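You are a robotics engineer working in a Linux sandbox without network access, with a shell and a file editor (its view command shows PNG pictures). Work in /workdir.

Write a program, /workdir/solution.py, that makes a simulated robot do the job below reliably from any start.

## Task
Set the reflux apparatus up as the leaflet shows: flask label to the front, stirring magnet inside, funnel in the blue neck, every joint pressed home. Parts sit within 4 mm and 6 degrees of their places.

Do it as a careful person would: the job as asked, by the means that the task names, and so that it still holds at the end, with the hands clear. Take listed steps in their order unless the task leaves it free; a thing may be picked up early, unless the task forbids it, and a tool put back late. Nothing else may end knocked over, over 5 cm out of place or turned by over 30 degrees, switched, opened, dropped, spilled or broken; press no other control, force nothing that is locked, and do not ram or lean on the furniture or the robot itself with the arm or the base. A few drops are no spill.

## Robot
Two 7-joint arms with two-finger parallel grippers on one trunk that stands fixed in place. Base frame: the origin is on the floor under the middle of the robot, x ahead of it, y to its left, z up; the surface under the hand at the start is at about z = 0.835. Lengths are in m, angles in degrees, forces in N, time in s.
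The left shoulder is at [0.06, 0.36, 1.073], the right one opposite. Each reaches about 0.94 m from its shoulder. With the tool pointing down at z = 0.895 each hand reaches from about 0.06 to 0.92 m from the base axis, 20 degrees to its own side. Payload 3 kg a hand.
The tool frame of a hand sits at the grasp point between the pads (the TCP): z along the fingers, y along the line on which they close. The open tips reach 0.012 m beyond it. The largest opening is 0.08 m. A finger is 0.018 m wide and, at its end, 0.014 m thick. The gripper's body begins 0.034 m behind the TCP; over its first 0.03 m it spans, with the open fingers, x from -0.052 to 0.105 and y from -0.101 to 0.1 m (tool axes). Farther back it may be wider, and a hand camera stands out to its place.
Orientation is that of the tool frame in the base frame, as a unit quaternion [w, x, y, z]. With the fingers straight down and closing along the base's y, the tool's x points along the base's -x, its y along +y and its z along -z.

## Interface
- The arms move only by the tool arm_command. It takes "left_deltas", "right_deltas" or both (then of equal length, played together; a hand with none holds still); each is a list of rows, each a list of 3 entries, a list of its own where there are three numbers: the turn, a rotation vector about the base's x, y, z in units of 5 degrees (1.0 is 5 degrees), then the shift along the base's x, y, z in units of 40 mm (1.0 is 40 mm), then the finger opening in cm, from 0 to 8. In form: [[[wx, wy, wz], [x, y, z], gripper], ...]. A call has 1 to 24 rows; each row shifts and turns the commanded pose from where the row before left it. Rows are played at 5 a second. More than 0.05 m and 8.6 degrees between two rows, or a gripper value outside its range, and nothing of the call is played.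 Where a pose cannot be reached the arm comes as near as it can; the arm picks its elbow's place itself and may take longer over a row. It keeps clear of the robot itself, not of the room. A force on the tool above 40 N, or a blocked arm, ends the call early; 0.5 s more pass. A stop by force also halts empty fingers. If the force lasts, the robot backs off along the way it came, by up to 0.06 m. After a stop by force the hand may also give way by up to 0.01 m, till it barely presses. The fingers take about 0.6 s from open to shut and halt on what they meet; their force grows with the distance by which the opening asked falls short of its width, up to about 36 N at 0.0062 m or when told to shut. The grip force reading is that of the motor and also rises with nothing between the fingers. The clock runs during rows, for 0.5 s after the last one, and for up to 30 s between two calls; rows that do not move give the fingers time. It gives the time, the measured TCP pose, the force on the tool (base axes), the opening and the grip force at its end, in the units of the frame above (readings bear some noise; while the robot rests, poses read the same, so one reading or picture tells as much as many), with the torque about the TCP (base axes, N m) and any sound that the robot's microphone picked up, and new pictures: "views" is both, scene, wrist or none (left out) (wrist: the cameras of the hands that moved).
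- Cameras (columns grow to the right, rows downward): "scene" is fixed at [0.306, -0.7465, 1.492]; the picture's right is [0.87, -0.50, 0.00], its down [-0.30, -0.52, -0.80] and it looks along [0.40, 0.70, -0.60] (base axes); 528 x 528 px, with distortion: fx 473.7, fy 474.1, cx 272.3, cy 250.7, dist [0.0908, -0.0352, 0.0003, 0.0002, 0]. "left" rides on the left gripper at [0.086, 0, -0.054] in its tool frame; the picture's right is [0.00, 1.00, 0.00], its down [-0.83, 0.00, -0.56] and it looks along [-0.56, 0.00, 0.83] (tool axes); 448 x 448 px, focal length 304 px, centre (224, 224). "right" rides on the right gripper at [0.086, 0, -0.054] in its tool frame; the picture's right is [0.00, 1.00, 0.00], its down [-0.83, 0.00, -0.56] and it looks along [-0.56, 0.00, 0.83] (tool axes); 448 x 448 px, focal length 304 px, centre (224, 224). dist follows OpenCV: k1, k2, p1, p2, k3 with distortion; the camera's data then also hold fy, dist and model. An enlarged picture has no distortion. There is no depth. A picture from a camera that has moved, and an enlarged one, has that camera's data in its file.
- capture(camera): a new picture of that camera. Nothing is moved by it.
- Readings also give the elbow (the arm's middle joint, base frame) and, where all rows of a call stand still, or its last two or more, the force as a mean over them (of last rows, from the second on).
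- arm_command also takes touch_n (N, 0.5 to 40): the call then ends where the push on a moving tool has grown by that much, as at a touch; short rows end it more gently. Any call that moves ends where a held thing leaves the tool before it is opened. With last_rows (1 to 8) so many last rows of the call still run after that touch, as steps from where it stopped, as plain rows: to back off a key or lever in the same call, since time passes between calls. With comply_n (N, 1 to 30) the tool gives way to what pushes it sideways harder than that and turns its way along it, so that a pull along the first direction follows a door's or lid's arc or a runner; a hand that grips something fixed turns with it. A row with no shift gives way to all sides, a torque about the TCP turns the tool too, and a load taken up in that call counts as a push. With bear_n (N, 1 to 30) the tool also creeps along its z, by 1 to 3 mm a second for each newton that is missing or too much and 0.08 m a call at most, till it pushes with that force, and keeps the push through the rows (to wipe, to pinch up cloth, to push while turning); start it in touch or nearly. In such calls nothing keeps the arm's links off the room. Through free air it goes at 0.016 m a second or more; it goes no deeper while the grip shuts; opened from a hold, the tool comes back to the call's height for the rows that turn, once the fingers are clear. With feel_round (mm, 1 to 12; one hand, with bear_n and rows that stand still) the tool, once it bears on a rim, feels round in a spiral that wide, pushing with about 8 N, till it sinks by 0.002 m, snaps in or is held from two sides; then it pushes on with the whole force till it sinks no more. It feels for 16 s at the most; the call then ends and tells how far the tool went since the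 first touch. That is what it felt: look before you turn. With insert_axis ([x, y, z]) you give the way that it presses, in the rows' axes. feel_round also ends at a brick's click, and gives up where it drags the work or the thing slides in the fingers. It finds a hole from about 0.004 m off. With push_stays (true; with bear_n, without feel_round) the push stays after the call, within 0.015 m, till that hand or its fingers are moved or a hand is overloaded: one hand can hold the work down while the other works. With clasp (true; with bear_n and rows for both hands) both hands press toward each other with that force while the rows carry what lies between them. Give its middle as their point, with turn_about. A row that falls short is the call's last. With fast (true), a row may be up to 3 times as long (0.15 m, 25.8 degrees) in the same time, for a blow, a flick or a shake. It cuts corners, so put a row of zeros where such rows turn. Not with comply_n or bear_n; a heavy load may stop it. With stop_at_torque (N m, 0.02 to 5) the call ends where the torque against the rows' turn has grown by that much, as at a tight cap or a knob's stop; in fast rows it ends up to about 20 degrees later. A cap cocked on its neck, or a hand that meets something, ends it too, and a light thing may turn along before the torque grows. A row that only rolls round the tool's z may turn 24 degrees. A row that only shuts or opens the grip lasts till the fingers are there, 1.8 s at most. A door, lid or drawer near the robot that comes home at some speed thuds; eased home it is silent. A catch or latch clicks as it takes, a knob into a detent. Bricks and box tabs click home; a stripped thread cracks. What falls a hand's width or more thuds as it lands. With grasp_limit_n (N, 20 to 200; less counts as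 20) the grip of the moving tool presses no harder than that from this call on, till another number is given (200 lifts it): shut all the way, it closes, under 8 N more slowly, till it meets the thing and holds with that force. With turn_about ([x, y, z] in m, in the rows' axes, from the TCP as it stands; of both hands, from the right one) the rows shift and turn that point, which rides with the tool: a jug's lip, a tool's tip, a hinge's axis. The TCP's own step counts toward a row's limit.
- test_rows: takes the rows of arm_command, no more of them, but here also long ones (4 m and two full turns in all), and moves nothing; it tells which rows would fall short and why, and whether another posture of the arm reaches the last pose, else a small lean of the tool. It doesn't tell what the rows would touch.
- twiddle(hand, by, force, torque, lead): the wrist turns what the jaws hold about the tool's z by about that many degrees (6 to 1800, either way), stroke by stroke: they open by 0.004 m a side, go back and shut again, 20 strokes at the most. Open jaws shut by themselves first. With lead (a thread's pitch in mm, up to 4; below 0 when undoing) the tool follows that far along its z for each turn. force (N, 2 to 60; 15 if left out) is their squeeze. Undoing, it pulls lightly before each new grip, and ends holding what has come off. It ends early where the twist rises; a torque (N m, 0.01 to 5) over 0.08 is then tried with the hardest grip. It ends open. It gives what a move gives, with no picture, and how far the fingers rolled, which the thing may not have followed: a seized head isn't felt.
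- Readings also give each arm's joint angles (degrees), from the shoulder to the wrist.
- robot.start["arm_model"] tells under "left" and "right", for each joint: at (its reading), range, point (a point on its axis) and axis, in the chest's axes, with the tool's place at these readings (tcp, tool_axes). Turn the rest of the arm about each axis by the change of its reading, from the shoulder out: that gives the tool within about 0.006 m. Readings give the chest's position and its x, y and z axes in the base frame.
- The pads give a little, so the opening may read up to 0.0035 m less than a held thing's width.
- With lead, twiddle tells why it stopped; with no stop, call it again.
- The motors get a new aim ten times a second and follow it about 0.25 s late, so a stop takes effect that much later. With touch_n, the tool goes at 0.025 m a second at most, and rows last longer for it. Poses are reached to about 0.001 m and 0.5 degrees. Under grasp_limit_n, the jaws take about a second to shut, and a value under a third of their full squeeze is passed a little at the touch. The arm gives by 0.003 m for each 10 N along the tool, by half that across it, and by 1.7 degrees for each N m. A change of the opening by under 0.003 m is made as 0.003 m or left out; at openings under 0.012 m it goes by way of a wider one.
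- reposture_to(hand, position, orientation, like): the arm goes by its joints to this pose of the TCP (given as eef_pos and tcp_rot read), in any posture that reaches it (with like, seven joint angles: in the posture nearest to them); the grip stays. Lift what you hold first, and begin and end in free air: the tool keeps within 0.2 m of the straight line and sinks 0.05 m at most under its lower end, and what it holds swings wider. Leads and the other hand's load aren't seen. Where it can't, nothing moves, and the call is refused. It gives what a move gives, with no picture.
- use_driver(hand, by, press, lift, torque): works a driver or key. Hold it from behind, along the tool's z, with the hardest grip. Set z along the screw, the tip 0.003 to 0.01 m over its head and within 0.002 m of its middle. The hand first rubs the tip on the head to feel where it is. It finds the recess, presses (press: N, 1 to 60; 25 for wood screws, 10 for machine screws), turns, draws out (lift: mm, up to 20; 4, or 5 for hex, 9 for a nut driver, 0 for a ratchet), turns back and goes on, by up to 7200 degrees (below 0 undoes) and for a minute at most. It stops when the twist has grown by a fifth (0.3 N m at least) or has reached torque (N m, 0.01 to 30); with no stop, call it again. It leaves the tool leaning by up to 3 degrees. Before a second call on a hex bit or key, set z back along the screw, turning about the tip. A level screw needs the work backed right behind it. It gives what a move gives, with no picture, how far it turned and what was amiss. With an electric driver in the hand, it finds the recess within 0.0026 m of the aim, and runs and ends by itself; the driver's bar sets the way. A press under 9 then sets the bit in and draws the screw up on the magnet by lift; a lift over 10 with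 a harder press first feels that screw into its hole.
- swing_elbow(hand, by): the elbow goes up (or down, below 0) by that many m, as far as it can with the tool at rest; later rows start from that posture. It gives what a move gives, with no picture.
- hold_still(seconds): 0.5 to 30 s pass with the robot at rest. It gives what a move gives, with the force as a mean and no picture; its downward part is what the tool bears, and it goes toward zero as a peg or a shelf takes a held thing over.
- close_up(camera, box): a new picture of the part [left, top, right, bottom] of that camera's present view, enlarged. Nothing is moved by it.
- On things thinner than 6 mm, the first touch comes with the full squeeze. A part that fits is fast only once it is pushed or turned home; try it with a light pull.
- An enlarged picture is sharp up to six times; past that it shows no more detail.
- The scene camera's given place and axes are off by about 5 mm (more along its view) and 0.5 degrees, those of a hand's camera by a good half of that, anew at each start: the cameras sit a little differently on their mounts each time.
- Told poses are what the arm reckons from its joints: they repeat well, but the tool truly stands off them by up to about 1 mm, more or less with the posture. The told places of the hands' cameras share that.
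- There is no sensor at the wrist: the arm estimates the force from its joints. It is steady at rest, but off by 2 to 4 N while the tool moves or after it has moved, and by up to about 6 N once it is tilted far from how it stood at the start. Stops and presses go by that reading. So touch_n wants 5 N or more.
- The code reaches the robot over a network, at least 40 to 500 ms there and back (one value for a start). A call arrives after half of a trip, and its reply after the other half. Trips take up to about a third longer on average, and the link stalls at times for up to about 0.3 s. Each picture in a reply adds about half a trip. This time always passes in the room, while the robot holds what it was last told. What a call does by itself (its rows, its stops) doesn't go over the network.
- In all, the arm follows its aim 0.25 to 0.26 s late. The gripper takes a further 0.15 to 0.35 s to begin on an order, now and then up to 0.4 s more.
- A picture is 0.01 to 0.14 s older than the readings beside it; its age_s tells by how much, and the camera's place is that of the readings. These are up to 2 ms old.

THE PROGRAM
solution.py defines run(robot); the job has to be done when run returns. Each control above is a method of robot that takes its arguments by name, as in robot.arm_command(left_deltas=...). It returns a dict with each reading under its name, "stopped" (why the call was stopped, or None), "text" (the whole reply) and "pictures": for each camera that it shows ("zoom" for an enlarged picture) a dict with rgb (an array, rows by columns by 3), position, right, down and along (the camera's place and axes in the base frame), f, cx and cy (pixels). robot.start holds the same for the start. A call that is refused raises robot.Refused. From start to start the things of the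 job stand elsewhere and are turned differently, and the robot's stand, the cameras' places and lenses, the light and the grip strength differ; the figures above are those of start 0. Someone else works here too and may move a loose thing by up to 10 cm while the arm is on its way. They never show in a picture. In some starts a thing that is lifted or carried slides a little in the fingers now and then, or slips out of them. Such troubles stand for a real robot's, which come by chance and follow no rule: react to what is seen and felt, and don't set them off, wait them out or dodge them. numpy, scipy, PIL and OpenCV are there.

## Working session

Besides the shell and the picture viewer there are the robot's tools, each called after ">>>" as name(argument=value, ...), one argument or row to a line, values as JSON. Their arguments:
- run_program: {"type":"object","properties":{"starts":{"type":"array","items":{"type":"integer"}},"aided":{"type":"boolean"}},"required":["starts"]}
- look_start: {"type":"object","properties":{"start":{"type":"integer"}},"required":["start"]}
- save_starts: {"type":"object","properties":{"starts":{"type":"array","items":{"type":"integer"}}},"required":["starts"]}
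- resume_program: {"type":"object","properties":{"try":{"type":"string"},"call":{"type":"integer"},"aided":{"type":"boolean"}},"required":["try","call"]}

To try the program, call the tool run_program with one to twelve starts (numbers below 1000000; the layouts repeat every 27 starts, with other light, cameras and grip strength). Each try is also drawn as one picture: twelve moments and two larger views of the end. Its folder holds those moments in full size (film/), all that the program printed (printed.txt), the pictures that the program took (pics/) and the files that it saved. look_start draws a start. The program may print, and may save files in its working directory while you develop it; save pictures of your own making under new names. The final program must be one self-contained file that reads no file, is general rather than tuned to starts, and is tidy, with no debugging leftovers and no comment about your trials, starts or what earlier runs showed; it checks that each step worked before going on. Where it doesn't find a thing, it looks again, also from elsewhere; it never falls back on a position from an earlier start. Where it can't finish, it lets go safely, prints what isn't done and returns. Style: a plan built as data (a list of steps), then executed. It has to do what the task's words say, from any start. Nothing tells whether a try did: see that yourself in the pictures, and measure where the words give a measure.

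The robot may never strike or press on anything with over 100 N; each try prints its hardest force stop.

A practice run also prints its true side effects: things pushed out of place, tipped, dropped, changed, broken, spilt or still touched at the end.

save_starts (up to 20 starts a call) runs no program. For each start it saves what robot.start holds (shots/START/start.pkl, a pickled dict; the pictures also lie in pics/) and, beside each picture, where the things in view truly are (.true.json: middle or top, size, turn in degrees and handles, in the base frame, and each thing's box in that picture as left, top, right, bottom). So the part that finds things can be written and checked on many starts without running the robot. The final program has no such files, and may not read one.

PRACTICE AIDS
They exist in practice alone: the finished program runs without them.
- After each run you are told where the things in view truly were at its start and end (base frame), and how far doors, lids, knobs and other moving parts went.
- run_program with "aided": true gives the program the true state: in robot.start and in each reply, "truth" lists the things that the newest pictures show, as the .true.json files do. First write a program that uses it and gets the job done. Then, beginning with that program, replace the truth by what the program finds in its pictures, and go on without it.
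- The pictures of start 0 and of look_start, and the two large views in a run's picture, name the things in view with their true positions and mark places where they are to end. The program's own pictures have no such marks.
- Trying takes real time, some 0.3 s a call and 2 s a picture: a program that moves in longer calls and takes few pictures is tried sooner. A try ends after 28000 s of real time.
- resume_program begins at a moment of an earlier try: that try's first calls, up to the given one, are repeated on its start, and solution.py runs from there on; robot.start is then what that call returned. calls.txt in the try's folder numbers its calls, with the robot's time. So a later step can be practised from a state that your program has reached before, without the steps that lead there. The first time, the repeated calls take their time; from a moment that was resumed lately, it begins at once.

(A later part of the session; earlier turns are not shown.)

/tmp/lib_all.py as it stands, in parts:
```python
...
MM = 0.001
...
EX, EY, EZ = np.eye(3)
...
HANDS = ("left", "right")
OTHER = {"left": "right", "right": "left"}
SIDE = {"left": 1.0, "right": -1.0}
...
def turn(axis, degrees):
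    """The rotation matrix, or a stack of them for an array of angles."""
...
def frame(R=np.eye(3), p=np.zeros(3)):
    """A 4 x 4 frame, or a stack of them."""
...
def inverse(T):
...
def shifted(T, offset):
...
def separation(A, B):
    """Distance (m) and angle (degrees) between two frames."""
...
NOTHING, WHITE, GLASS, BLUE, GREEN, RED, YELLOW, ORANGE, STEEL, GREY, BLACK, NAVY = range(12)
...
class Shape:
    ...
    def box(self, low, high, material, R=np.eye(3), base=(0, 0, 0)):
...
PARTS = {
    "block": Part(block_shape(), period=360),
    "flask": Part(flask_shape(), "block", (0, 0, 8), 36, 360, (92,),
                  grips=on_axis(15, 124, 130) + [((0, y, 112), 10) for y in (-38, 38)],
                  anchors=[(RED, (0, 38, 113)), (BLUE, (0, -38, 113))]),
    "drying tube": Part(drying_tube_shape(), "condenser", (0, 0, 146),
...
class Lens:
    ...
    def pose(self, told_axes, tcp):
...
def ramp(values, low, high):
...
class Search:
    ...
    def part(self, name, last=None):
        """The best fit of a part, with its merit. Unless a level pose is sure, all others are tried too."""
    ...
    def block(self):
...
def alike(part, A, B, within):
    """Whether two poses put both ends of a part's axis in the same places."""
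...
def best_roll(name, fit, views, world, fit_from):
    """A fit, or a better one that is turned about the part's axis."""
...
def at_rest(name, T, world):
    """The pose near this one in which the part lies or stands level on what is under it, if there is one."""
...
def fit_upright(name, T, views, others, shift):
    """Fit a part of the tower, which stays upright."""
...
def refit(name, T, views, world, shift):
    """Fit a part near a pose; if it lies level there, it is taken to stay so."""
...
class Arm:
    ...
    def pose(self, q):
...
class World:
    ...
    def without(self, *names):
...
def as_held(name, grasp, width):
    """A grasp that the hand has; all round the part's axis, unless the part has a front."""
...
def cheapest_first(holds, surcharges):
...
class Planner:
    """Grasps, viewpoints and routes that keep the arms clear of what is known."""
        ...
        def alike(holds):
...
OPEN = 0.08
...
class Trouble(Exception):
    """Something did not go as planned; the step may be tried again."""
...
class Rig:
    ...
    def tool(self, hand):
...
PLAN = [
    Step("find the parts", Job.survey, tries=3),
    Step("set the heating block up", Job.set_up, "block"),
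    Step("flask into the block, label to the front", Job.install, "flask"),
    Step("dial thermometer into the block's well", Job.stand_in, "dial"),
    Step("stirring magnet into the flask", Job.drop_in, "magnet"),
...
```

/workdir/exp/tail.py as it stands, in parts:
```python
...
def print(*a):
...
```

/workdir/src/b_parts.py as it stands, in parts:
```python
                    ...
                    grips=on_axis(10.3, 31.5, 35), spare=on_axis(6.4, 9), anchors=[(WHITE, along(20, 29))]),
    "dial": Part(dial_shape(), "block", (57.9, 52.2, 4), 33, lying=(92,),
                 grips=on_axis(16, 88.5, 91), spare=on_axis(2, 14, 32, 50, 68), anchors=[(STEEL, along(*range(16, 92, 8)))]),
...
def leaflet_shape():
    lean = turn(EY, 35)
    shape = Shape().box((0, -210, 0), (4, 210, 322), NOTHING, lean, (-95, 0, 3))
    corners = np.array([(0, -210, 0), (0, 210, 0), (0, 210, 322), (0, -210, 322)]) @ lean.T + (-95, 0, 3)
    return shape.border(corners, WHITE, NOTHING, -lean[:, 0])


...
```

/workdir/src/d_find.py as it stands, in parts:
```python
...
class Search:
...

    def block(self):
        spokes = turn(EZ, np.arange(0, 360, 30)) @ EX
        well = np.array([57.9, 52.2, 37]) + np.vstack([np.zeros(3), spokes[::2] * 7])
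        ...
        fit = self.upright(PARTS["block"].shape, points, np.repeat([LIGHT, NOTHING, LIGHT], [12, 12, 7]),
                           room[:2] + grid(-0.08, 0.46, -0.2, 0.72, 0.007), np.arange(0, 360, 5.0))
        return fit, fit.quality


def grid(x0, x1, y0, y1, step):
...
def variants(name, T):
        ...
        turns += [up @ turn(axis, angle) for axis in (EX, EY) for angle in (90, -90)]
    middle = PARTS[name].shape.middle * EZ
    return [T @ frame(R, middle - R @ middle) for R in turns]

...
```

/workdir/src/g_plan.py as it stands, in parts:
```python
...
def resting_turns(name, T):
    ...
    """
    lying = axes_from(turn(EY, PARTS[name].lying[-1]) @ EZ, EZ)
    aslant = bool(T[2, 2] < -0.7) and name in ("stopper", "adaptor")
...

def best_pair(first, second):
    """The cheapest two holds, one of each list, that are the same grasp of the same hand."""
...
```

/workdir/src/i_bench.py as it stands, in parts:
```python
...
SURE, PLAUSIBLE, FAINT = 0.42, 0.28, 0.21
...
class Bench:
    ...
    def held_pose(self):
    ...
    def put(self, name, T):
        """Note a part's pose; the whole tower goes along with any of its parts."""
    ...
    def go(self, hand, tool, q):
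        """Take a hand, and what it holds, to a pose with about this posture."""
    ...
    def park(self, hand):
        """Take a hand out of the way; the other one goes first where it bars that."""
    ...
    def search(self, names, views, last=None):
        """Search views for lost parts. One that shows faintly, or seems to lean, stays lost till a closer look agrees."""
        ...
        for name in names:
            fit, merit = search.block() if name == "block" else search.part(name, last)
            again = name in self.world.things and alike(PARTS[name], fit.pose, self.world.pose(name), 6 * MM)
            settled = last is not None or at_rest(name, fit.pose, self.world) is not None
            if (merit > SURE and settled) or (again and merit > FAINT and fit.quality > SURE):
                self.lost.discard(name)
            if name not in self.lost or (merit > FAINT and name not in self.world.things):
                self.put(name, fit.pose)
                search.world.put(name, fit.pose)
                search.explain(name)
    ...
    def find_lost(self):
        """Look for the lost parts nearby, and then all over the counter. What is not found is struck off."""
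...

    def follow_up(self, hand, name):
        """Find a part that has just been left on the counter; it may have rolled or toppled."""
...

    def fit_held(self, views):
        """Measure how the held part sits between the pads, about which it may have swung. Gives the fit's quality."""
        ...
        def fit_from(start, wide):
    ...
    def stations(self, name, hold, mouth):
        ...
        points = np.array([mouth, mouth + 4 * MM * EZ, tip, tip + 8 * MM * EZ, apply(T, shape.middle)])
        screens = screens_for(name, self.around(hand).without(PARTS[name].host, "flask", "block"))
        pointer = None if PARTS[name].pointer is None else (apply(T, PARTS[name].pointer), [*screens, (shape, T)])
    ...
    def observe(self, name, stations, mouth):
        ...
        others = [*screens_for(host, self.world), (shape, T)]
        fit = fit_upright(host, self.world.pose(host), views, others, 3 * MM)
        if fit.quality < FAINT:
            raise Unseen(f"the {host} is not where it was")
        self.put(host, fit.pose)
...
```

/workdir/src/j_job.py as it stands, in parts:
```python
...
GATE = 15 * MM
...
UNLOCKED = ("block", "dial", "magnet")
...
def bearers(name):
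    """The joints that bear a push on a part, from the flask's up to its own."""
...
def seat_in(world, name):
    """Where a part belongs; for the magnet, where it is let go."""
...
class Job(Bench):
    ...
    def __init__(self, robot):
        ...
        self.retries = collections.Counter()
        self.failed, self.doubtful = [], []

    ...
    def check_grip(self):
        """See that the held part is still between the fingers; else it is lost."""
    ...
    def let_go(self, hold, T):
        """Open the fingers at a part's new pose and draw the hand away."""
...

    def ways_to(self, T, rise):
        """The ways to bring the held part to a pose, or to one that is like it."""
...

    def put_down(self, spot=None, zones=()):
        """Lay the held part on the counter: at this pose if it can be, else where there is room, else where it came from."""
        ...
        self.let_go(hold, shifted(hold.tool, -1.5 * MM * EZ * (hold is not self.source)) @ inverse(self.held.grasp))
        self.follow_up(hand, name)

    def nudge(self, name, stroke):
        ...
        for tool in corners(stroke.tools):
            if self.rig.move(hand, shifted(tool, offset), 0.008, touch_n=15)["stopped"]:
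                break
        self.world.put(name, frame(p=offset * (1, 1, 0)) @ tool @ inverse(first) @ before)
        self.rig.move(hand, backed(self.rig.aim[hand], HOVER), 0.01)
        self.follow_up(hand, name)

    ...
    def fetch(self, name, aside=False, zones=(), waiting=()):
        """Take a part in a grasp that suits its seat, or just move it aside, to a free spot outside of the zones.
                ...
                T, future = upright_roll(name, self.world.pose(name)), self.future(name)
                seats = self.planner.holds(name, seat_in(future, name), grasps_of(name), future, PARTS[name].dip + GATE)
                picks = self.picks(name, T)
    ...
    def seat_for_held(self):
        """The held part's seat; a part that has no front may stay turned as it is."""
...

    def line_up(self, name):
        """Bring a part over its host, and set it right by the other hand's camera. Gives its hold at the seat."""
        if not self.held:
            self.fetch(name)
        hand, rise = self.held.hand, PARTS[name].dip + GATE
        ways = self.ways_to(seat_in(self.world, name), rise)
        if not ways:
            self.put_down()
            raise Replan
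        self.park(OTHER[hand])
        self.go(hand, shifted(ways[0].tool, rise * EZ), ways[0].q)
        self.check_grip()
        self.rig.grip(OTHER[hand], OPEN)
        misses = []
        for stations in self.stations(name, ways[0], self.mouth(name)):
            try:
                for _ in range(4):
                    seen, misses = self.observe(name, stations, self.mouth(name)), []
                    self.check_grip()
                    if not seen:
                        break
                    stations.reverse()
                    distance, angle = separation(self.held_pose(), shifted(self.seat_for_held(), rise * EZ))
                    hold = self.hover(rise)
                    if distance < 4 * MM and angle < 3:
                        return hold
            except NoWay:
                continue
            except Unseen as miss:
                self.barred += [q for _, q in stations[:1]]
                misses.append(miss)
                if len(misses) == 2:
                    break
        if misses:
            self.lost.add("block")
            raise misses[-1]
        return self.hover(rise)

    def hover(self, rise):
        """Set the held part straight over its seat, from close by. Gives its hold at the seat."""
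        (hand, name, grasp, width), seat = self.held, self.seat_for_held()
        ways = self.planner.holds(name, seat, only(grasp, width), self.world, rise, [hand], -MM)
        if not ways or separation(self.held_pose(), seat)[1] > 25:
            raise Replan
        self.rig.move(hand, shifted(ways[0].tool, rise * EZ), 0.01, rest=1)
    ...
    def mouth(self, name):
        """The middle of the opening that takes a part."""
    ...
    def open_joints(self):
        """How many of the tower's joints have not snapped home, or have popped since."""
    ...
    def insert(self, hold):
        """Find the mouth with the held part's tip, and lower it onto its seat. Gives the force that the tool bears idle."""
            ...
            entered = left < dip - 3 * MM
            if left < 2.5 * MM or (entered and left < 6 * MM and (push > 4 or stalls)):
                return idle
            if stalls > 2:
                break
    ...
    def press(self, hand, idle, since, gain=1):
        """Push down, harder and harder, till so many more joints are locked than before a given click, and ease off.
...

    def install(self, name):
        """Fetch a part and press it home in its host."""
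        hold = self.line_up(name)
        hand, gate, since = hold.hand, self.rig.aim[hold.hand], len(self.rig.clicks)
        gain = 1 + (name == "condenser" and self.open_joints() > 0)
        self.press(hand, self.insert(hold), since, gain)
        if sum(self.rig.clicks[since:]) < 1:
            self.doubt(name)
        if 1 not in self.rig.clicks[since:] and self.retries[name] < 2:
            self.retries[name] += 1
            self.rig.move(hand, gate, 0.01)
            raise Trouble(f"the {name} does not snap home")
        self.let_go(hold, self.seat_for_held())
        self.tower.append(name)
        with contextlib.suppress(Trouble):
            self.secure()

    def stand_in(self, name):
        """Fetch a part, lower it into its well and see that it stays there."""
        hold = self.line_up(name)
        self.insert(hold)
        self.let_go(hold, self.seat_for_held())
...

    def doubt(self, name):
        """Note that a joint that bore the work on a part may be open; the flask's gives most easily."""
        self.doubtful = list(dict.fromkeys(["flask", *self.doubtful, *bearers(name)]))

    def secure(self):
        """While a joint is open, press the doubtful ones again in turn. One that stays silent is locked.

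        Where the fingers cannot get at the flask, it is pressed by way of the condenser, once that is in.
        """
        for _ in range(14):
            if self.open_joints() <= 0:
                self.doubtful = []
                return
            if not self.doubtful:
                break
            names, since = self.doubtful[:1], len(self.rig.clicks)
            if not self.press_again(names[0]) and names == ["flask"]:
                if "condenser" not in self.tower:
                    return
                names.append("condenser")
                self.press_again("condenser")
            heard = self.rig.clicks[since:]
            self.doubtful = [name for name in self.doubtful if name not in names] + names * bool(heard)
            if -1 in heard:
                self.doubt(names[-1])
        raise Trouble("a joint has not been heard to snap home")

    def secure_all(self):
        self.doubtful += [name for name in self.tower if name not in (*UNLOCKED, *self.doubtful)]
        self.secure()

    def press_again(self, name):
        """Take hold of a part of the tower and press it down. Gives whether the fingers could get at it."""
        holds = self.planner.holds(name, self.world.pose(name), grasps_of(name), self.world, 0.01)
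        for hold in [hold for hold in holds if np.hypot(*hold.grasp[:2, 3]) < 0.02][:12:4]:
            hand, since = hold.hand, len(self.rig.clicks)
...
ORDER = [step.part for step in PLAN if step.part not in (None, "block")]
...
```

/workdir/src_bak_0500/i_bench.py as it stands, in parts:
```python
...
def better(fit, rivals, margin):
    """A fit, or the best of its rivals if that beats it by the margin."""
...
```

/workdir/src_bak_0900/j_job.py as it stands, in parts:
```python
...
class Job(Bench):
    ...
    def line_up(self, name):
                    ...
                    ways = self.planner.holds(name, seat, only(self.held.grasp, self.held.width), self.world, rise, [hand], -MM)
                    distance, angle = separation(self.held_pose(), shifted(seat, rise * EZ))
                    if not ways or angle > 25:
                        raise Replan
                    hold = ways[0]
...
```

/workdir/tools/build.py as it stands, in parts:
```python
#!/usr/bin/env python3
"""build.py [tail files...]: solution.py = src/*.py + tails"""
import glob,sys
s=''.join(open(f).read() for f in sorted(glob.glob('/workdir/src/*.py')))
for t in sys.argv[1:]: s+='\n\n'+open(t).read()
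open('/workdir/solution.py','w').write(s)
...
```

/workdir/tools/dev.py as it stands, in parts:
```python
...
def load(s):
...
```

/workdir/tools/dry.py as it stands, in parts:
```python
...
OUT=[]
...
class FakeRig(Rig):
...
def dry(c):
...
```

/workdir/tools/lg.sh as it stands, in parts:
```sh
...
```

```bash
cd /workdir; ls runs/037_start52/*.pkl runs/037_start45/*.pkl runs/037_start49/*.pkl | xargs -n1 basename | tr '\n' ' '; cat > /tmp/blind.py <<'E'
import sys
sys.argv=['x']+sys.argv[1:]
exec(open('/workdir/tools/dry.py').read())
_vp=Planner.viewpoints
def vp(self,hand,points,world,screens,distances,elevations):
    r=_vp(self,hand,points,world,screens,distances,elevations)
    print('  viewpoints',hand,len(r[0]),'bearings',sorted(set(r[1].tolist())),'mincost',r[0].min() if len(r[0]) else None,'target',np.mean(points,0).round(3),flush=True)
    return r
Planner.viewpoints=vp
for c in sys.argv[1:]:
    j,k=exact(c);del OUT[:]
    name=PLAN[k].part
    try: j.line_up(name)
    except Trouble as e: print('T',e)
    print(c,name,' '.join(OUT)); print('  tool z',j.rig.tool(j.held.hand)[:3,2].round(2),'x',j.rig.tool(j.held.hand)[:3,0].round(2), j.world.pose('block')[:3,3].round(3))
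E
OMP_NUM_THREADS=1 python3 -W ignore /tmp/blind.py 037_start47/sub_636.pkl 037_start47/sub_669.pkl
```

```text
ck_0.pkl ck_132.pkl ck_1323.pkl ck_1473.pkl ck_285.pkl ck_338.pkl ck_411.pkl ck_468.pkl ck_519.pkl ck_590.pkl ck_651.pkl ck_719.pkl ck_819.pkl ck_82.pkl ck_889.pkl rec.pkl search_155.pkl search_167.pkl search_229.pkl search_39.pkl search_58.pkl search_759.pkl search_82.pkl sub_109.pkl sub_132.pkl sub_229.pkl sub_285.pkl sub_338.pkl sub_411.pkl sub_468.pkl sub_519.pkl sub_590.pkl sub_651.pkl sub_719.pkl sub_759.pkl sub_819.pkl sub_82.pkl sub_889.pkl sub_95.pkl ck_0.pkl ck_144.pkl ck_520.pkl ck_74.pkl ck_88.pkl rec.pkl search_39.pkl search_57.pkl search_74.pkl sub_144.pkl sub_163.pkl sub_174.pkl sub_242.pkl sub_277.pkl sub_313.pkl sub_344.pkl sub_382.pkl sub_416.pkl sub_458.pkl sub_494.pkl sub_74.pkl sub_88.pkl ck_0.pkl ck_153.pkl ck_214.pkl ck_323.pkl ck_386.pkl ck_447.pkl ck_507.pkl ck_594.pkl ck_653.pkl ck_700.pkl ck_758.pkl ck_76.pkl ck_831.pkl ck_914.pkl ck_920.pkl rec.pkl search_39.pkl search_56.pkl search_76.pkl search_95.pkl sub_115.pkl sub_127.pkl sub_153.pkl sub_214.pkl sub_233.pkl sub_240.pkl sub_253.pkl sub_323.pkl sub_386.pkl sub_447.pkl sub_507.pkl sub_594.pkl sub_653.pkl sub_700.pkl sub_758.pkl sub_76.pkl sub_831.pkl sub_95.pkl   viewpoints left 8 bearings [0, 15, 30, 45, 225] mincost 0.9876755153482157 target [ 0.682 -0.136  1.098]
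037_start47/sub_636.pkl stopper take stop r2/0.2 !NoWay the left hand finds no free way !NoWay the left hand finds no free way !NoWay the left hand finds no free way >r75/0.1
  tool z [ 0.3  -0.92 -0.26] x [ 0.08 -0.25  0.97] [ 0.681 -0.174  0.835]
  viewpoints left 2 bearings [30, 225] mincost 1.9301895950913048 target [ 0.682 -0.136  1.098]
037_start47/sub_669.pkl stopper >r83/0.2 !BLIND
  tool z [ 0.38 -0.92 -0.12] x [ 0.   -0.12  0.99] [ 0.681 -0.174  0.835]
```

```bash
cd /workdir; (OMP_NUM_THREADS=1 python3 -W ignore /tmp/blind.py 037_start52/sub_653.pkl 037_start52/sub_831.pkl > /tmp/b1 &  OMP_NUM_THREADS=1 python3 -W ignore /tmp/blind.py 037_start45/sub_889.pkl 037_start49/sub_88.pkl >/tmp/b2; wait; cat /tmp/b1 /tmp/b2) | cut -c1-220; sed -n '/def holds/,/def stroke/p' src/g_plan.py | tail -36
```

```text
  viewpoints left 4 bearings [45, 225, 240] mincost 0.9837738801091516 target [ 0.719 -0.048  1.098]
037_start52/sub_653.pkl stopper take stop r2/0.2 >r75/0.3 !BLIND
  tool z [ 0.57 -0.78 -0.26] x [ 0.15 -0.21  0.97] [ 0.718 -0.086  0.835]
  viewpoints left 3 bearings [45, 240, 270] mincost 0.8552958245986342 target [ 0.718 -0.086  1.204]
037_start52/sub_831.pkl bung take bung r2/0.2 >r75/0.2
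  tool z [ 0.46 -0.85 -0.26] x [ 0.12 -0.23  0.97] [ 0.718 -0.086  0.835]
  viewpoints left 6 bearings [15, 30, 45, 270] mincost 0.8207138009936215 target [ 0.687 -0.162  1.206]
037_start45/sub_889.pkl bung take bung r2/0.2 !NoWay the left hand finds no free way !NoWay the left hand finds no free way !NoWay the left hand finds no free way !NoWay the left hand finds no free way >r75/0.2 !BLIND
  tool z [ 0.34 -0.9  -0.26] x [ 0.09 -0.24  0.97] [ 0.687 -0.162  0.836]
  viewpoints right 3 bearings [90, 105, 120] mincost 0.16325436269989246 target [0.757 0.045 0.904]
037_start49/sub_88.pkl flask take flas l43/0.2 >l60/0.0
  tool z [ 0.44  0.75 -0.5 ] x [0.25 0.43 0.87] [0.757 0.045 0.835]
            todo = np.flatnonzero(opening == 0)
            way = HOVER * (np.tile(EZ, (len(k), 1)) if upward else -tools[k, :3, 2])
            for share in (0, 0.15, 0.3, 0.65, 1):
                poses, openings = shifted(tools[k[todo]], share * way[todo]), grasps.widths[k[todo]] + margin
                free = above.hand_gap(poses, openings, 4 * MM) > np.minimum(gap[todo], room) - 0.1 * MM
                free[free] = World().plus(name, T).hand_gap(poses[free], openings[free], MM) > least - MM
                todo = todo[free]
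            away[todo], opening[todo] = way[todo], grasps.widths[k[todo]] + margin
        k, gap, away, opening = (column[opening > 0] for column in (k, gap, away, opening))
        base = (grasps.costs[k] + 0.8 * ramp(gap, 0.012, 0.001) ** 2 + 0.4 * ramp(low[k], 3.5 * MM, MM)
                + 0.15 * (opening < grasps.widths[k] + WIDE))
        holds = []
        for hand in hands if len(k) else ():
            q, cost = self.postures(hand, world, tools[k], (away, rise * EZ), 5 * MM + 3 * least)
            holds += [Hold(base[i] + 0.6 * cost[i], hand, grasps.keys[k[i]], grasps.frames[k[i]], grasps.widths[k[i]],
                           opening[i], tools[k[i]], q[i], away[i], rise) for i in np.flatnonzero(np.isfinite(cost))]
        return sorted(holds, key=lambda hold: hold.cost)

    def picks(self, name, T, world, grasps=None):
        """The ways to pick a part up from a pose; those cost more in which the hand's camera does not see it."""
        T = upright_roll(name, T)
        foot = apply(T, PARTS[name].shape.skin(0.008))[:, 2].min()
        rise = 0.035 + max(TABLE + 0.05 - foot, 0) * (0.4 if abs(T[2, 2]) < 0.7 else 1)
        holds = self.holds(name, T, grasps or grasps_of(name), world, rise)
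        eyes = np.reshape([(hold.tool @ MOUNT)[:3, 3] + share * hold.away for hold in holds for share in (0, 1)], (-1, 3))
        blind = hidden(screens_for(name, world), apply(T, PARTS[name].shape.middle), eyes).reshape(-1, 2) @ (0.25, 0.5)
        return cheapest_first(holds, blind)

    def any_free(self, holds, world):
        """Whether one of the better holds keeps well clear of these things."""
        holds = [hold for hold in holds if hold.cost < holds[0].cost + 0.8][:30]
        tools, aways, openings = (np.array([getattr(hold, key) for hold in holds]) for key in ("tool", "away", "opening"))
        gaps = np.minimum(world.hand_gap(tools, openings, 0.008), world.hand_gap(shifted(tools, aways), openings, 0.008))
        return any(gap > 6 * MM and self.arm_gap(hold.hand, hold.q, world) > 0.02 for gap, hold in zip(gaps, holds))

    def stroke(self, series, world, opening):
```

```bash
cd /workdir; for d in runs/035_start* runs/037_start*; do awk -v s=$(basename $d) '/ STEP /{st=$5; n=0} / lined /{ln=$5" "$6} /press_again/{pa=1} / STEP /{pa=0} /HEARD.*pop/{ if(!pa && n<2) print s, $1, st, ln, $5,$6,$7; n++}' $d/log.txt; done; echo; W=170 tools/lg.sh 037_start45 560 660 | grep -vE ' refit | search ' | head -60
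```

```text
035_start31 [681 sleeve right tilt1 pop  
035_start33 [462 sleeve right tilt2 pop  
035_start33 [696 stopper right tilt60 snap, pop 
035_start33 [1263 drying right tilt90 snap, pop 
035_start36 [483 stem left tilt15 snap, pop 
035_start36 [594 funnel right tilt44 pop  
035_start36 [961 bung right tilt78 snap, pop 
035_start37 [699 stem left tilt46 snap, pop 
035_start37 [916 stopper left tilt91 pop  
035_start40 [574 stem left tilt87 snap, pop 
035_start40 [972 bung right tilt75 snap, pop 
037_start42 [594 stem left tilt30 snap, pop 
037_start42 [948 condenser right tilt59 pop  
037_start43 [656 stem left tilt30 snap, pop 
037_start44 [1185 drying right tilt89 snap, pop 
037_start45 [586 stem right tilt15 snap, pop 
037_start45 [589 stem right tilt15 pop  
037_start45 [944 bung right tilt75 pop  
037_start46 [665 stem left tilt14 snap, pop 
037_start46 [668 stem left tilt14 pop  
037_start46 [780 stopper right tilt76 snap, pop 
037_start46 [850 condenser right tilt90 pop  
037_start46 [997 drying right tilt89 snap, pop 
037_start47 [556 stem left tilt32 snap, pop 
037_start47 [558 stem left tilt32 pop  
037_start47 [669 stopper right tilt83 pop  
037_start47 [927 bung left tilt91 snap, pop 
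037_start48 [496 stem right tilt15 pop  
037_start48 [880 drying right tilt90 snap, pop 
037_start48 [990 bung right tilt104 pop  
037_start51 [850 bung right tilt76 snap, pop 
037_start52 [558 stem left tilt31 pop  
037_start52 [562 stem left tilt31 snap, pop 
037_start52 [868 bung right tilt75 pop  
037_start53 [515 stem left tilt15 snap, pop, pop
037_start53 [684 stopper right tilt89 snap, pop 
037_start53 [767 condenser right tilt0 pop  
037_start53 [984 bung left tilt106 pop  

560 held thermometer q0.68 tip [1.7 2.5 6.2] 6.2d w5.5 err[0 1 1]
571 host sleeve q0.77 [0.77 0.79 0.77 0.76] [0. -0.1 -0.1] 0.0d
572 held thermometer q0.70 tip [-0.6 -0.2 1.3] 1.1d w5.5 err[0 1 2]
573 lined right tilt15 cost0.04 keyNone open28
576 sunk tip-seat [0.1 0.1 129.5] 0.2d w5.5
577 gw 40.0 tip-seat [0.1 -0. 90.3] 0.2d dF [1.2 0.1 -0.3] F [-0.2 -0.9 -1.4] M [0.1 0.07 0.3 ] w5.5
578 gw 40.0 tip-seat [0.1 -0. 50.1] 0.2d dF [0.2 1.8 0.7] F [-1.2 0.8 -0.4] M [-0.12 -0.07 0.31] w5.5
579 gw 40.0 tip-seat [0.3 0.3 10.5] 0.2d dF [0.9 0.6 0.4] F [-0.5 -0.4 -0.7] M [-0.05 -0.01 0.23] w5.5
580 gw 9.5 tip-seat [0.3 0.3 1.7] 0.3d dF [0.5 -1.2 2. ] F [-0.9 -2.2 0.9] M [-0.14 0.2 0.21] w5.5
580 inserted tip-seat [0.3 0.3 1.7] 0.3d
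581 gw 2.0 tip-seat [0.6 0. 1.7] 0.4d dF [-0.3 -1. 2.4] F [-1.7 -2.7 4.9] M [-0.15 0.24 0.2 ] w5.5
582 gw 2.0 tip-seat [0.7 0.4 1.6] 0.2d dF [-0.5 0.6 3.4] F [-1.8 -1.6 8.3] M [-0.15 0.26 0.21] w5.5
583 gw 1.3 tip-seat [0.7 -0.1 1.6] 0.4d dF [-1.7 -0.6 3.4] F [-3. -3.2 10.3] M [-0.17 0.28 0.2 ] w5.5
584 gw 1.3 tip-seat [1.1 0.1 1.5] 0.5d dF [0.2 0.9 4.2] F [-1.1 -2. 12.3] M [-0.14 0.17 0.23] w5.5
585 gw 1.3 tip-seat [1.3 0. 1.5] 0.6d dF [-0.6 -0.4 4.8] F [-1.9 -3.5 14.1] M [-0.19 0.18 0.23] w5.5
586 HEARD snap, pop
586 gw 1.3 tip-seat [0.8 -0.1 0.3] 0.5d dF [-1.4 1. 4.5] F [-2.7 -2.3 14.9] M [-0.22 0.2 0.25] w5.5
587 HEARD snap
587 pressed [1, -1, 1] locked 4 [] tip-seat [0.1 0.7 0.3] 0.0d
589 HEARD pop
590 !! Trouble a joint has not been heard to snap home
590 STEP funnel into the blue neck
590 take funnel right tilt0 cost0.12 key(False, 90, (195.0)) open40
607 held funnel q0.70 tip [-0.7 0.2 -1.5] 0.4d w19.7 err[0 0 -2] yaw-0
633 host flask q0.71 [0.7 0.72 0.72 0.72] [0.8 -0.6 -0.2] 0.1d
634 held funnel q0.64 tip [-0.6 -0.9 3.3] 1.0d w19.7 err[1 0 2] yaw+0
635 lined right tilt1 cost0.00 keyNone open42
638 sunk tip-seat [-0.3 -0.3 23.1] 0.1d w19.7
639 gw 17.1 tip-seat [-0.2 -0.1 5.6] 0.1d dF [-1.1 -0.3 2.1] F [-1.4 -0.4 0. ] M [0.09 -0.09 0.2 ] w19.7
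640 gw 4.6 tip-seat [-0.2 0. 1.7] 0.2d dF [-0.3 -0. 1.9] F [-0.6 -0.1 -0.2] M [0.06 -0.03 0.12] w19.7
640 inserted tip-seat [-0.2 0. 1.7] 0.2d
641 gw 2.0 tip-seat [0.1 -0.1 1.6] 0.1d dF [-0.7 -0.8 1.8] F [-1. -0.3 3.2] M [0.04 0. 0.13] w19.7
642 gw 2.0 tip-seat [0.2 0. 1.5] 0.1d dF [-1. -1.4 3. ] F [-1.3 -0.6 6.5] M [0.03 0.05 0.13] w19.7
643 gw 2.0 tip-seat [0.2 0. 1.5] 0.3d dF [1.3 -1.6 3.5] F [1. -0.4 8.9] M [0.13 0.16 0.15] w19.7
644 gw 1.3 tip-seat [0.5 0.1 1.4] 0.4d dF [0.6 -1.4 3.5] F [0.3 0. 10.4] M [0.15 0.21 0.16] w19.7
645 gw 1.3 tip-seat [0.5 -0. 1.3] 0.3d dF [-0.2 -1.5 6. ] F [-0.5 0. 13.8] M [0.15 0.29 0.15] w19.7
646 gw 1.3 tip-seat [1. -0. 1.3] 0.4d dF [-0.2 -2. 5.6] F [-0.6 -0.1 15.4] M [0.16 0.31 0.15] w19.7
647 HEARD snap
647 gw 1.3 tip-seat [0.7 0.3 0.4] 0.5d dF [-3.2 0.2 4.4] F [-3.6 2.2 15.2] M [0.12 0.05 0.12] w19.7
648 pressed [1] locked 4 [] tip-seat [0.2 0.3 0.4] 0.3d
651 !! Trouble a joint has not been heard to snap home
651 STEP stopper into the funnel
651 take stopper right tilt2 cost0.19 key(False, 120, 0) open43
```

```bash
cd /workdir; for d in runs/035_start3[367] runs/035_start40 runs/037_start4[23458] runs/037_start5[123]; do echo -n "$(basename $d): "; awk '/ STEP /{st=$5; if(line ~ /-1/) printf "%s | ", line; line=st":"} / pressed /{match($0,/pressed \[[^]]*\]/); last=substr($0,RSTART+8,RLENGTH-8); gsub(/ /,"",last); if($0 ~ /tip-seat/) line=line last} /press_again/{ if($NF=="True") line=line" "substr($5,1,4) last} /HEARD pop/{line=line"(p-1)"} END{if(line ~ /-1/) printf "%s", line; print ""}' $d/log.txt | cut -c1-420; done
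```

```text
035_start33: sleeve:(p-1)[-1,1] flas[1] | stopper:[1,-1] | drying:[1,-1] cond[1] | 
035_start36: stem:[1,-1] | funnel:(p-1)[1,-1] | bung:[1,-1] cond[1] | 
035_start37: stem:[1,-1,1] | stopper:(p-1)[1,-1] | 
035_start40: stem:[1,-1,1] | bung:[1,-1] cond[1] | 
037_start42: stem:[1,-1] flas[] adap[1] | condenser:(p-1)[1,-1] cond[1] | 
037_start43: stem:[1,-1,1] | 
037_start44: drying:[1,-1] cond[1] | 
037_start45: stem:[1,-1,1](p-1) | bung:(p-1)[1,-1] cond[1](p-1) dryi[-1] cond[1](p-1) bung[-1] cond[1](p-1) dryi[-1] cond[1](p-1) bung[-1] cond[1](p-1) dryi[-1] cond[1](p-1) bung[-1] cond[1](p-1) dryi[-1] | every: cond[1](p-1) bung[-1] cond[1](p-1) dryi[-1] cond[1] adap[1]
037_start48: stem:(p-1)[1,-1] flas[] adap[1] | drying:[1,-1] cond[1] | bung:(p-1)[-1,1] cond[1] | 
037_start51: bung:[1,-1] cond[1] | 
037_start52: stem:(p-1)[-1,1,-1,1] flas[1] | bung:(p-1)[-1,1] cond[1] | 
037_start53: stem:[1,-1,-1,1] flas[1] | stopper:[1,-1] | condenser:[1,1](p-1) cond[1] | bung:(p-1)[-1,1] cond[1] | 
```

```bash
cd /workdir; ls runs/037_start47/pics | awk '$0>="0770" && $0<="0830"' | head -30; ls runs/037_start47/pics | tail -5; ls runs/037_start47/ov | awk '$0>="0770" && $0<="0830"'; grep -E '^\[(77[0-9]|79[0-9]|80[01]|81[0-9]|82[0-7]) ' runs/037_start47/log.txt | grep -E 'refit|STOP' | cut -c1-220
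```

```text
082_right.json
082_right.png
952_zoom.png
966_zoom.json
966_zoom.png
971_zoom.json
971_zoom.png
0779_refit_drying_tube_0.01.jpg
0779_refit_drying_tube_0.05.jpg
0795_refit_drying_tube_0.66.jpg
0801_refit_drying_tube_0.02.jpg
0801_refit_drying_tube_0.03.jpg
0821_refit_drying_tube_0.64.jpg
0827_refit_drying_tube_0.66.jpg
[777 1199s c319]   STOP arm_command stopped in row 2 ( TOUCH {'right': [0.1, -2.4, 2.9]}
[779 1201s c319]   refit drying tube q0.05 5.5mm 7.3d err[ 13 -94   1]
[779 1201s c319]   refit drying tube q0.01 11.6mm 3.9d err[ -3 -94   1]
[795 1232s c331]   refit drying tube q0.66 0.8mm 0.6d err[0 0 2]
[799 1239s c331]   STOP arm_command stopped in row 4 ( on the tool passed its limit at 40 N (the readings are from after the stop) {'right': [0.6, -1.0, 3.4]}
[801 1241s c332]   refit drying tube q0.03 4.0mm 1.0d err[  4 -94   1]
[801 1241s c332]   refit drying tube q0.02 13.0mm 4.0d err[ -7 -90   1]
[821 1277s c344]   refit drying tube q0.64 0.5mm 1.6d err[ 1 -1  1]
[827 1288s c344]   refit drying tube q0.66 8.1mm 0.3d err[0 1 1]
```

```bash
cd /workdir; python3 tools/ov.py -s 330 037s47:795refit 037s47:801refit 037s47:821refit 2>&1 | tail -3; python3 - <<'E'
import pickle
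d=pickle.load(open('/workdir/runs/037_start47/sub_790.pkl','rb'))
import numpy as np
for n,T in d['poses'].items(): print(n,(T[:3,3]*1000).round(),T[:3,2].round(2))
E
```

```text
counter [ 626. -440.  836.] [-0.  0.  1.]
racks [ 626. -440.  836.] [-0.  0.  1.]
balance [ 626. -440.  836.] [-0.  0.  1.]
shelf [ 626. -440.  836.] [-0.  0.  1.]
leaflet [ 997. -412.  834.] [-0.  0.  1.]
block [ 679. -168.  835.] [0. 0. 1.]
drying tube [ 671. -442.  848.] [ 0.07 -1.   -0.  ]
bung [604. 263. 847.] [ 0.01 -1.   -0.01]
flask [ 679. -168.  843.] [0. 0. 1.]
dial [ 617. -215.  838.] [0.01 0.02 1.  ]
magnet [ 679. -168.  851.] [ 0.05  1.   -0.  ]
adaptor [ 677. -205.  944.] [-0.  0.  1.]
sleeve [ 677. -205.  983.] [-0.  0.  1.]
thermometer [ 677. -205.  873.] [-0.  0.  1.]
funnel [ 680. -130.  944.] [-0.  0.  1.]
stopper [ 680. -130. 1062.] [-0.  0.  1.]
condenser [ 679. -168.  952.] [0. 0. 1.]
```

View /tmp/m.png

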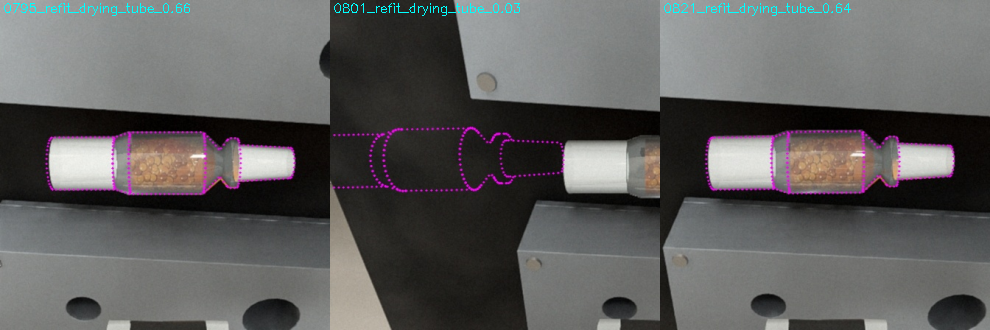

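```bash
cd /workdir; cp -r src src_bak_1130; cat tools/ed.py; cat > /tmp/e1.py <<'E'
exec(open('/workdir/tools/ed.py').read())
# dial rests
sub('b_parts','33, lying=(92,),','33, lying=(92, 80.5),')
sub('g_plan','turn(EY, PARTS[name].lying[-1])','turn(EY, max(PARTS[name].lying))')
sub('d_find','''    middle = PARTS[name].shape.middle * EZ
    return [T @ frame(R, middle - R @ middle) for R in turns]''','''    middle, slips = PARTS[name].shape.middle * EZ, (11 * MM, -11 * MM) * (name == "dial")
    return [T @ frame(R, middle - R @ middle) for R in turns] + [T @ frame(p=slip * EZ) for slip in slips]''')
# leaflet base
sub('b_parts','''NOTHING, lean, (-95, 0, 3))
''','''NOTHING, lean, (-95, 0, 3)).box((-85, -218, 0), (102, 218, 6), NOTHING)
''')
# block keeps its yaw
sub('d_find','''    def block(self):
''','''    def block(self, last):
        """The best fit of the block, with its merit; it is taken to be turned as in its last pose unless it clearly is not."""
''')
sub('d_find','''np.arange(0, 360, 5.0))
        return fit, fit.quality''','''np.arange(0, 360, 5.0))
        if last is not None:
            fit = better(refit("block", frame(last[:3, :3], fit.pose[:3, 3]), self.views, self.world, 3 * MM), [fit], 0.1)
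        return fit, fit.quality''')
sub('i_bench','''            fit, merit = search.block() if name == "block" else search.part(name, last)
            again = name in self.world.things and alike(PARTS[name], fit.pose, self.world.pose(name), 6 * MM)
            settled = last is not None or at_rest(name, fit.pose, self.world) is not None
            if (merit > SURE and settled) or (again and merit > FAINT and fit.quality > SURE):
                self.lost.discard(name)
            if name not in self.lost or (merit > FAINT and name not in self.world.things):
''','''            known = self.world.pose(name) if name in self.world.things else None
            fit, merit = search.block(known) if name == "block" else search.part(name, last)
            sharp = merit > FAINT and fit.quality > SURE
            settled = last is not None or at_rest(name, fit.pose, self.world) is not None
            if (merit > SURE and settled) or (sharp and known is not None and alike(PARTS[name], fit.pose, known, 6 * MM)):
                self.lost.discard(name)
            if name not in self.lost or (merit > FAINT if known is None else sharp and name != "block"):
''')
sub('i_bench','''        fit = fit_upright(host, self.world.pose(host), views, others, 3 * MM)
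        if fit.quality < FAINT:
''','''        fit_from = functools.partial(fit_upright, host, views=views, others=others, shift=3 * MM)
        fit = fit_from(self.world.pose(host))
        if host == "flask":
            fit = best_roll(host, fit, views, self.world, fit_from)
        if fit.quality < FAINT:
''')
sub('i_bench','.without(PARTS[name].host, "flask", "block"))','.without(PARTS[name].host))')
between('src/i_bench.py','    def follow_up','    def fit_held','''    def follow_up(self, name):
        """Find a part that has just been left on the counter; it may have rolled or toppled."""
        self.lost.add(name)
        self.find_lost()

''')
E
python3 /tmp/e1.py; sed -n '/def follow_up/,+8p' src/i_bench.py; grep -n 'def fit_upright\|_fu\b\|Search.block\|follow_up\|def block' -r exp/tail.py tools/*.py | head
```

```text
def sub(path, old, new, count=1):
    path='/workdir/'+(path if '.' in path else 'src/'+path+'.py'); s=open(path).read()
    assert s.count(old)>=1, ('missing',path,old[:60])
    assert count==0 or s.count(old)==count, ('count',s.count(old),old[:60])
    open(path,'w').write(s.replace(old,new))
def between(path, start, end, new):
    path='/workdir/'+(path if '.' in path else 'src/'+path+'.py'); s=open(path).read()
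    i=s.index(start); j=s.index(end,i+1) if end else len(s)
    open(path,'w').write(s[:i]+new+s[j:])
    def follow_up(self, name):
        """Find a part that has just been left on the counter; it may have rolled or toppled."""
        self.lost.add(name)
        self.find_lost()

    def fit_held(self, views):
        """Measure how the held part sits between the pads, about which it may have swung. Gives the fit's quality."""
        hand, name, _, _ = self.held
        T, tool, part = self.held_pose(), self.rig.tool(hand), PARTS[name]
tools/srch.py:26:    res={};P0,B0=Search.part,Search.block
tools/srch.py:29:    def block(S):
tools/srch.py:31:    Search.part,Search.block=part,block
tools/srch.py:32:    j.search(d['names'],V,*d['args']);Search.part,Search.block=P0,B0
```

```bash
cd /workdir; cat > /tmp/e2.py <<'E'
exec(open('/workdir/tools/ed.py').read())
between('src/i_bench.py','            sharp = merit','                self.put(name, fit.pose)\n                search.world','''            again = known is not None and alike(PARTS[name], fit.pose, known, 0.025)
            settled = last is not None or at_rest(name, fit.pose, self.world) is not None
            if (merit > SURE and settled) or (again and merit > FAINT and fit.quality > SURE):
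                self.lost.discard(name)
            if name not in self.lost or (merit > FAINT and known is None):
''')
sub('j_job','self.follow_up(hand, name)','self.follow_up(name)',2)
sub('j_job','''            if self.rig.move(hand, shifted(tool, offset), 0.008, touch_n=15)["stopped"]:
                break
        self.world.put(name, frame(p=offset * (1, 1, 0)) @ tool @ inverse(first) @ before)
''','''            if self.rig.move(hand, shifted(tool, offset), 0.008, touch_n=15)["stopped"]:
                break
        reached = frame(tool[:3, :3], (*self.rig.aim[hand][:2, 3], tool[2, 3]))
        self.world.put(name, reached @ inverse(first) @ before)
''')
# seats
sub('g_plan','''    def any_free(''','''    def seats(self, name, T, grasps, world, rise, hands=HANDS, least=1.2 * MM):
        """The ways to hold a part at its seat; those cost more in which the hand bars the other one's view."""
        holds = self.holds(name, T, grasps, world, rise, hands, least)
        return cheapest_first(holds, [0.7 * ramp(SIDE[hold.hand] * hold.tool[1, 2], 0.2, 0.8) for hold in holds])

    def any_free(''')
sub('g_plan','''def best_pair(''','''def unlike(holds, angle):
    """Holds without those that are turned by less than an angle from an earlier one."""
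    kept = []
    for hold in holds:
        if all(separation(hold.tool, other.tool)[1] > angle for other in kept):
            kept.append(hold)
    return kept


def centred(hold):
    """Whether a push by this hold goes along the part's axis."""
    return np.hypot(*hold.grasp[:2, 3]) < 0.02


def best_pair(''')
sub('j_job','seats = self.planner.holds(name, seat_in(future, name)','seats = self.planner.seats(name, seat_in(future, name)')
between('src/j_job.py','    def ways_to','    def put_down','''    def ways_to(self, T, rise, planned=Planner.holds):
        """The ways to bring the held part to a pose, or to one that is like it."""
        hand, name, grasp, width = self.held
        return planned(self.planner, name, T, as_held(name, grasp, width), self.world, rise, [hand], -0.5 * MM)

''')
between('src/j_job.py','    def line_up','    def hover','''    def line_up(self, name):
        """Bring a part over its host, where the other hand can see it if that may be. Gives its hold at the seat."""
        if not self.held:
            self.fetch(name)
        hand, rise, arrived = self.held.hand, PARTS[name].dip + GATE, False
        for way in unlike(self.ways_to(seat_in(self.world, name), rise, Planner.seats), 35)[:3]:
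            self.park(OTHER[hand])
            with contextlib.suppress(NoWay):
                self.go(hand, shifted(way.tool, rise * EZ), way.q)
                self.check_grip()
                arrived, hold = True, self.set_right(way)
                if hold:
                    return hold
                self.barred = []
        if not arrived:
            self.put_down()
            raise Replan
        return self.hover(rise)

    def set_right(self, way):
        """Set the held part straight over its seat by the other hand's camera. Gives its hold there, or None if unseen."""
        name, misses = self.held.name, []
        self.rig.grip(OTHER[way.hand], OPEN)
        for stations in self.stations(name, way, self.mouth(name)):
            try:
                for _ in range(4):
                    seen, misses = self.observe(name, stations, self.mouth(name)), []
                    self.check_grip()
                    if not seen:
                        break
                    stations.reverse()
                    distance, angle = separation(self.held_pose(), shifted(self.seat_for_held(), way.rise * EZ))
                    hold = self.hover(way.rise)
                    if distance < 4 * MM and angle < 3:
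                        return hold
            except NoWay:
                continue
            except Unseen as miss:
                self.barred += [q for _, q in stations[:1]]
                misses.append(miss)
                if len(misses) == 2:
                    break
        if misses:
            self.lost.add("block")
            raise misses[-1]
        return None

''')
sub('j_job','''            if left < 2.5 * MM or (entered and left < 6 * MM and (push > 4 or stalls)):
                return idle
''','''            if left < 2.5 * MM or (entered and left < 6 * MM and (push > 4 or stalls)) or (stalls > 1 and left < min(dip / 2, GATE)):
                return idle
''')
between('src/j_job.py','    def install','    def stand_in','''    def install(self, name):
        """Fetch a part and press it home in its host. One that is held off its axis is taken anew for the press."""
        hold = self.line_up(name)
        hand, gate, since = hold.hand, self.rig.aim[hold.hand], len(self.rig.clicks)
        try:
            idle = self.insert(hold)
            if centred(hold):
                self.press(hand, idle, since, 1 + (name == "condenser" and self.open_joints() > 0))
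                if 1 not in self.rig.clicks[since:] and self.retries[name] < 2:
                    self.retries[name] += 1
                    self.rig.move(hand, gate, 0.01)
                    raise Trouble(f"the {name} does not snap home")
            self.let_go(hold, self.seat_for_held())
        finally:
            if self.rig.clicks[since:] != [1]:
                self.doubt(name)
        self.tower.append(name)
        with contextlib.suppress(Trouble):
            self.secure()

''')
between('src/j_job.py','    def doubt','    def secure_all','''    def doubt(self, name):
        """Note that the joints that bore the work on a part may be open."""
        self.doubtful |= set(bearers(name))

    def secure(self):
        """While a joint is open, press the doubtful ones again, the lowest first. One that stays silent is locked.

        Where the fingers cannot get at the flask, it is pressed by way of the condenser, once that is in.
        """
        for _ in range(20):
            if self.open_joints() <= 0:
                self.doubtful = set()
                return
            names, since = sorted(self.doubtful, key=lambda name: (len(bearers(name)), ORDER.index(name)))[:1], len(self.rig.clicks)
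            if not names:
                break
            if not self.press_again(names[0]) and names == ["flask"]:
                if "condenser" not in self.tower:
                    return
                names.append("condenser")
                self.press_again("condenser")
            heard = self.rig.clicks[since:]
            if 1 not in heard:
                self.doubtful -= set(names)
            if -1 in heard:
                self.doubtful |= {"flask", *bearers(names[-1])[:-1]}
        raise Trouble("a joint has not been heard to snap home")

''')
sub('j_job','''        self.doubtful += [name for name in self.tower if name not in (*UNLOCKED, *self.doubtful)]
''','''        self.doubtful |= set(self.tower) - set(UNLOCKED)
''')
sub('j_job','self.failed, self.doubtful = [], []','self.failed, self.doubtful = [], set()')
sub('j_job','[hold for hold in holds if np.hypot(*hold.grasp[:2, 3]) < 0.02][:12:4]','list(filter(centred, holds))[:12:4]')
E
python3 /tmp/e2.py; grep -n 'doubtful\|block(' exp/tail.py tools/srch.py tools/dry.py | cut -c1-260
```

```text
exp/tail.py:64:_wrap(Job,'press',lambda r,st,j,h,idle,n,*a:_log('  pressed',j.rig.clicks[n:],'locked',sum(j.rig.clicks),j.doubtful,_state(j,h)))
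exp/tail.py:86:        lenses={h:(l.turn,l.tcp) for h,l in j.rig.lenses.items()},aim=j.rig.aim,locked=sum(j.rig.clicks),doubtful=j.doubtful,site=j.site,source=j.source and tuple(j.source),jaws=j.rig.jaws,readings={a:b for a,b in j.rig.readings.items() if a!='p
exp/tail.py:103:            j=J(robot);j.tower,j.lost,j.held=c['tower'],c['lost'],c['held'] and Held(*c['held']);j.rig.aim,j.rig.jaws=c['aim'],c['jaws'];j.rig.clicks=[1]*c['locked'];j.doubtful=c.get('doubtful',[]);j.site=c.get('site');j.source=c.get('source') 
tools/srch.py:29:    def block(S):
```

```bash
cd /workdir; cat > /tmp/e3.py <<'E'
exec(open('/workdir/tools/ed.py').read())
sub('j_job','''        if not ways or separation(self.held_pose(), seat)[1] > 25:
''','''        distance, angle = separation(self.held_pose(), shifted(seat, rise * EZ))
        if not ways or distance > 0.08 or angle > 25:
''')
sub('exp/tail.py',"j.doubtful=c.get('doubtful',[])","j.doubtful=set(c.get('doubtful',[]))")
sub('tools/srch.py','def block(S):','def block(S,last):')
E
python3 /tmp/e3.py; sed -n 29,31p tools/srch.py; grep -n "Search" exp/tail.py | cut -c1-300; python3 tools/build.py exp/tail.py; (OMP_NUM_THREADS=1 python3 -W ignore /tmp/blind.py 037_start52/sub_653.pkl 037_start52/sub_831.pkl 037_start47/sub_636.pkl > /tmp/b1 2>&1 &  OMP_NUM_THREADS=1 python3 -W ignore /tmp/blind.py 037_start45/sub_889.pkl 037_start49/sub_88.pkl 037_start47/sub_669.pkl >/tmp/b2 2>&1; wait; cat /tmp/b1 /tmp/b2) | cut -c1-220
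```

```text
    def block(S,last):
        t=time.time();r=B0(S);res['block']=r,time.time()-t;return r
    Search.part,Search.block=part,block
48:_wrap(Search,'part',_part);_wrap(Search,'block',_part)
3107 lines
  viewpoints left 113 bearings [225, 240, 255, 270, 285, 300, 315, 330, 345] mincost 0.5030227784450666 target [ 0.719 -0.048  1.098]
037_start52/sub_653.pkl stopper take stop r2/0.2 >r75/0.3
  tool z [ 0.96  0.1  -0.26] x [0.26 0.03 0.97] [ 0.718 -0.086  0.835]
  viewpoints left 208 bearings [240, 255, 270, 285, 300, 315, 330, 345] mincost 0.005716782904688174 target [ 0.718 -0.086  1.204]
037_start52/sub_831.pkl bung take bung r2/0.2 >r75/0.2
  tool z [ 0.76  0.6  -0.26] x [0.2  0.16 0.97] [ 0.718 -0.086  0.835]
  viewpoints left 471 bearings [0, 15, 30, 45, 225, 240, 255, 270, 285, 300, 315, 330, 345] mincost 0.0020854622659336698 target [ 0.682 -0.136  1.098]
037_start47/sub_636.pkl stopper take stop r2/0.2 >r75/0.1
  tool z [-0.46  0.85 -0.26] x [-0.12  0.23  0.97] [ 0.681 -0.174  0.835]
  viewpoints left 57 bearings [240, 255, 270, 285, 300, 315, 330] mincost 0.5049250531217593 target [ 0.687 -0.162  1.206]
037_start45/sub_889.pkl bung take bung r2/0.2 >r75/0.2
  tool z [ 0.95 -0.16 -0.26] x [ 0.26 -0.04  0.97] [ 0.687 -0.162  0.836]
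  viewpoints right 13 bearings [0, 30, 75, 90, 105, 120] mincost 0.16325436269990173 target [0.757 0.045 0.904]
037_start49/sub_88.pkl flask take flas l54/0.2 >l45/0.1
  tool z [ 0.36  0.61 -0.71] x [-0.36 -0.61 -0.71] [0.757 0.045 0.835]
  viewpoints left 344 bearings [0, 225, 240, 255, 270, 285, 300, 315, 330, 345] mincost 0.0020854622659336698 target [ 0.682 -0.136  1.098]
037_start47/sub_669.pkl stopper >r83/0.2
  tool z [ 0.46  0.88 -0.12] x [0.09 0.08 0.99] [ 0.681 -0.174  0.835]
```

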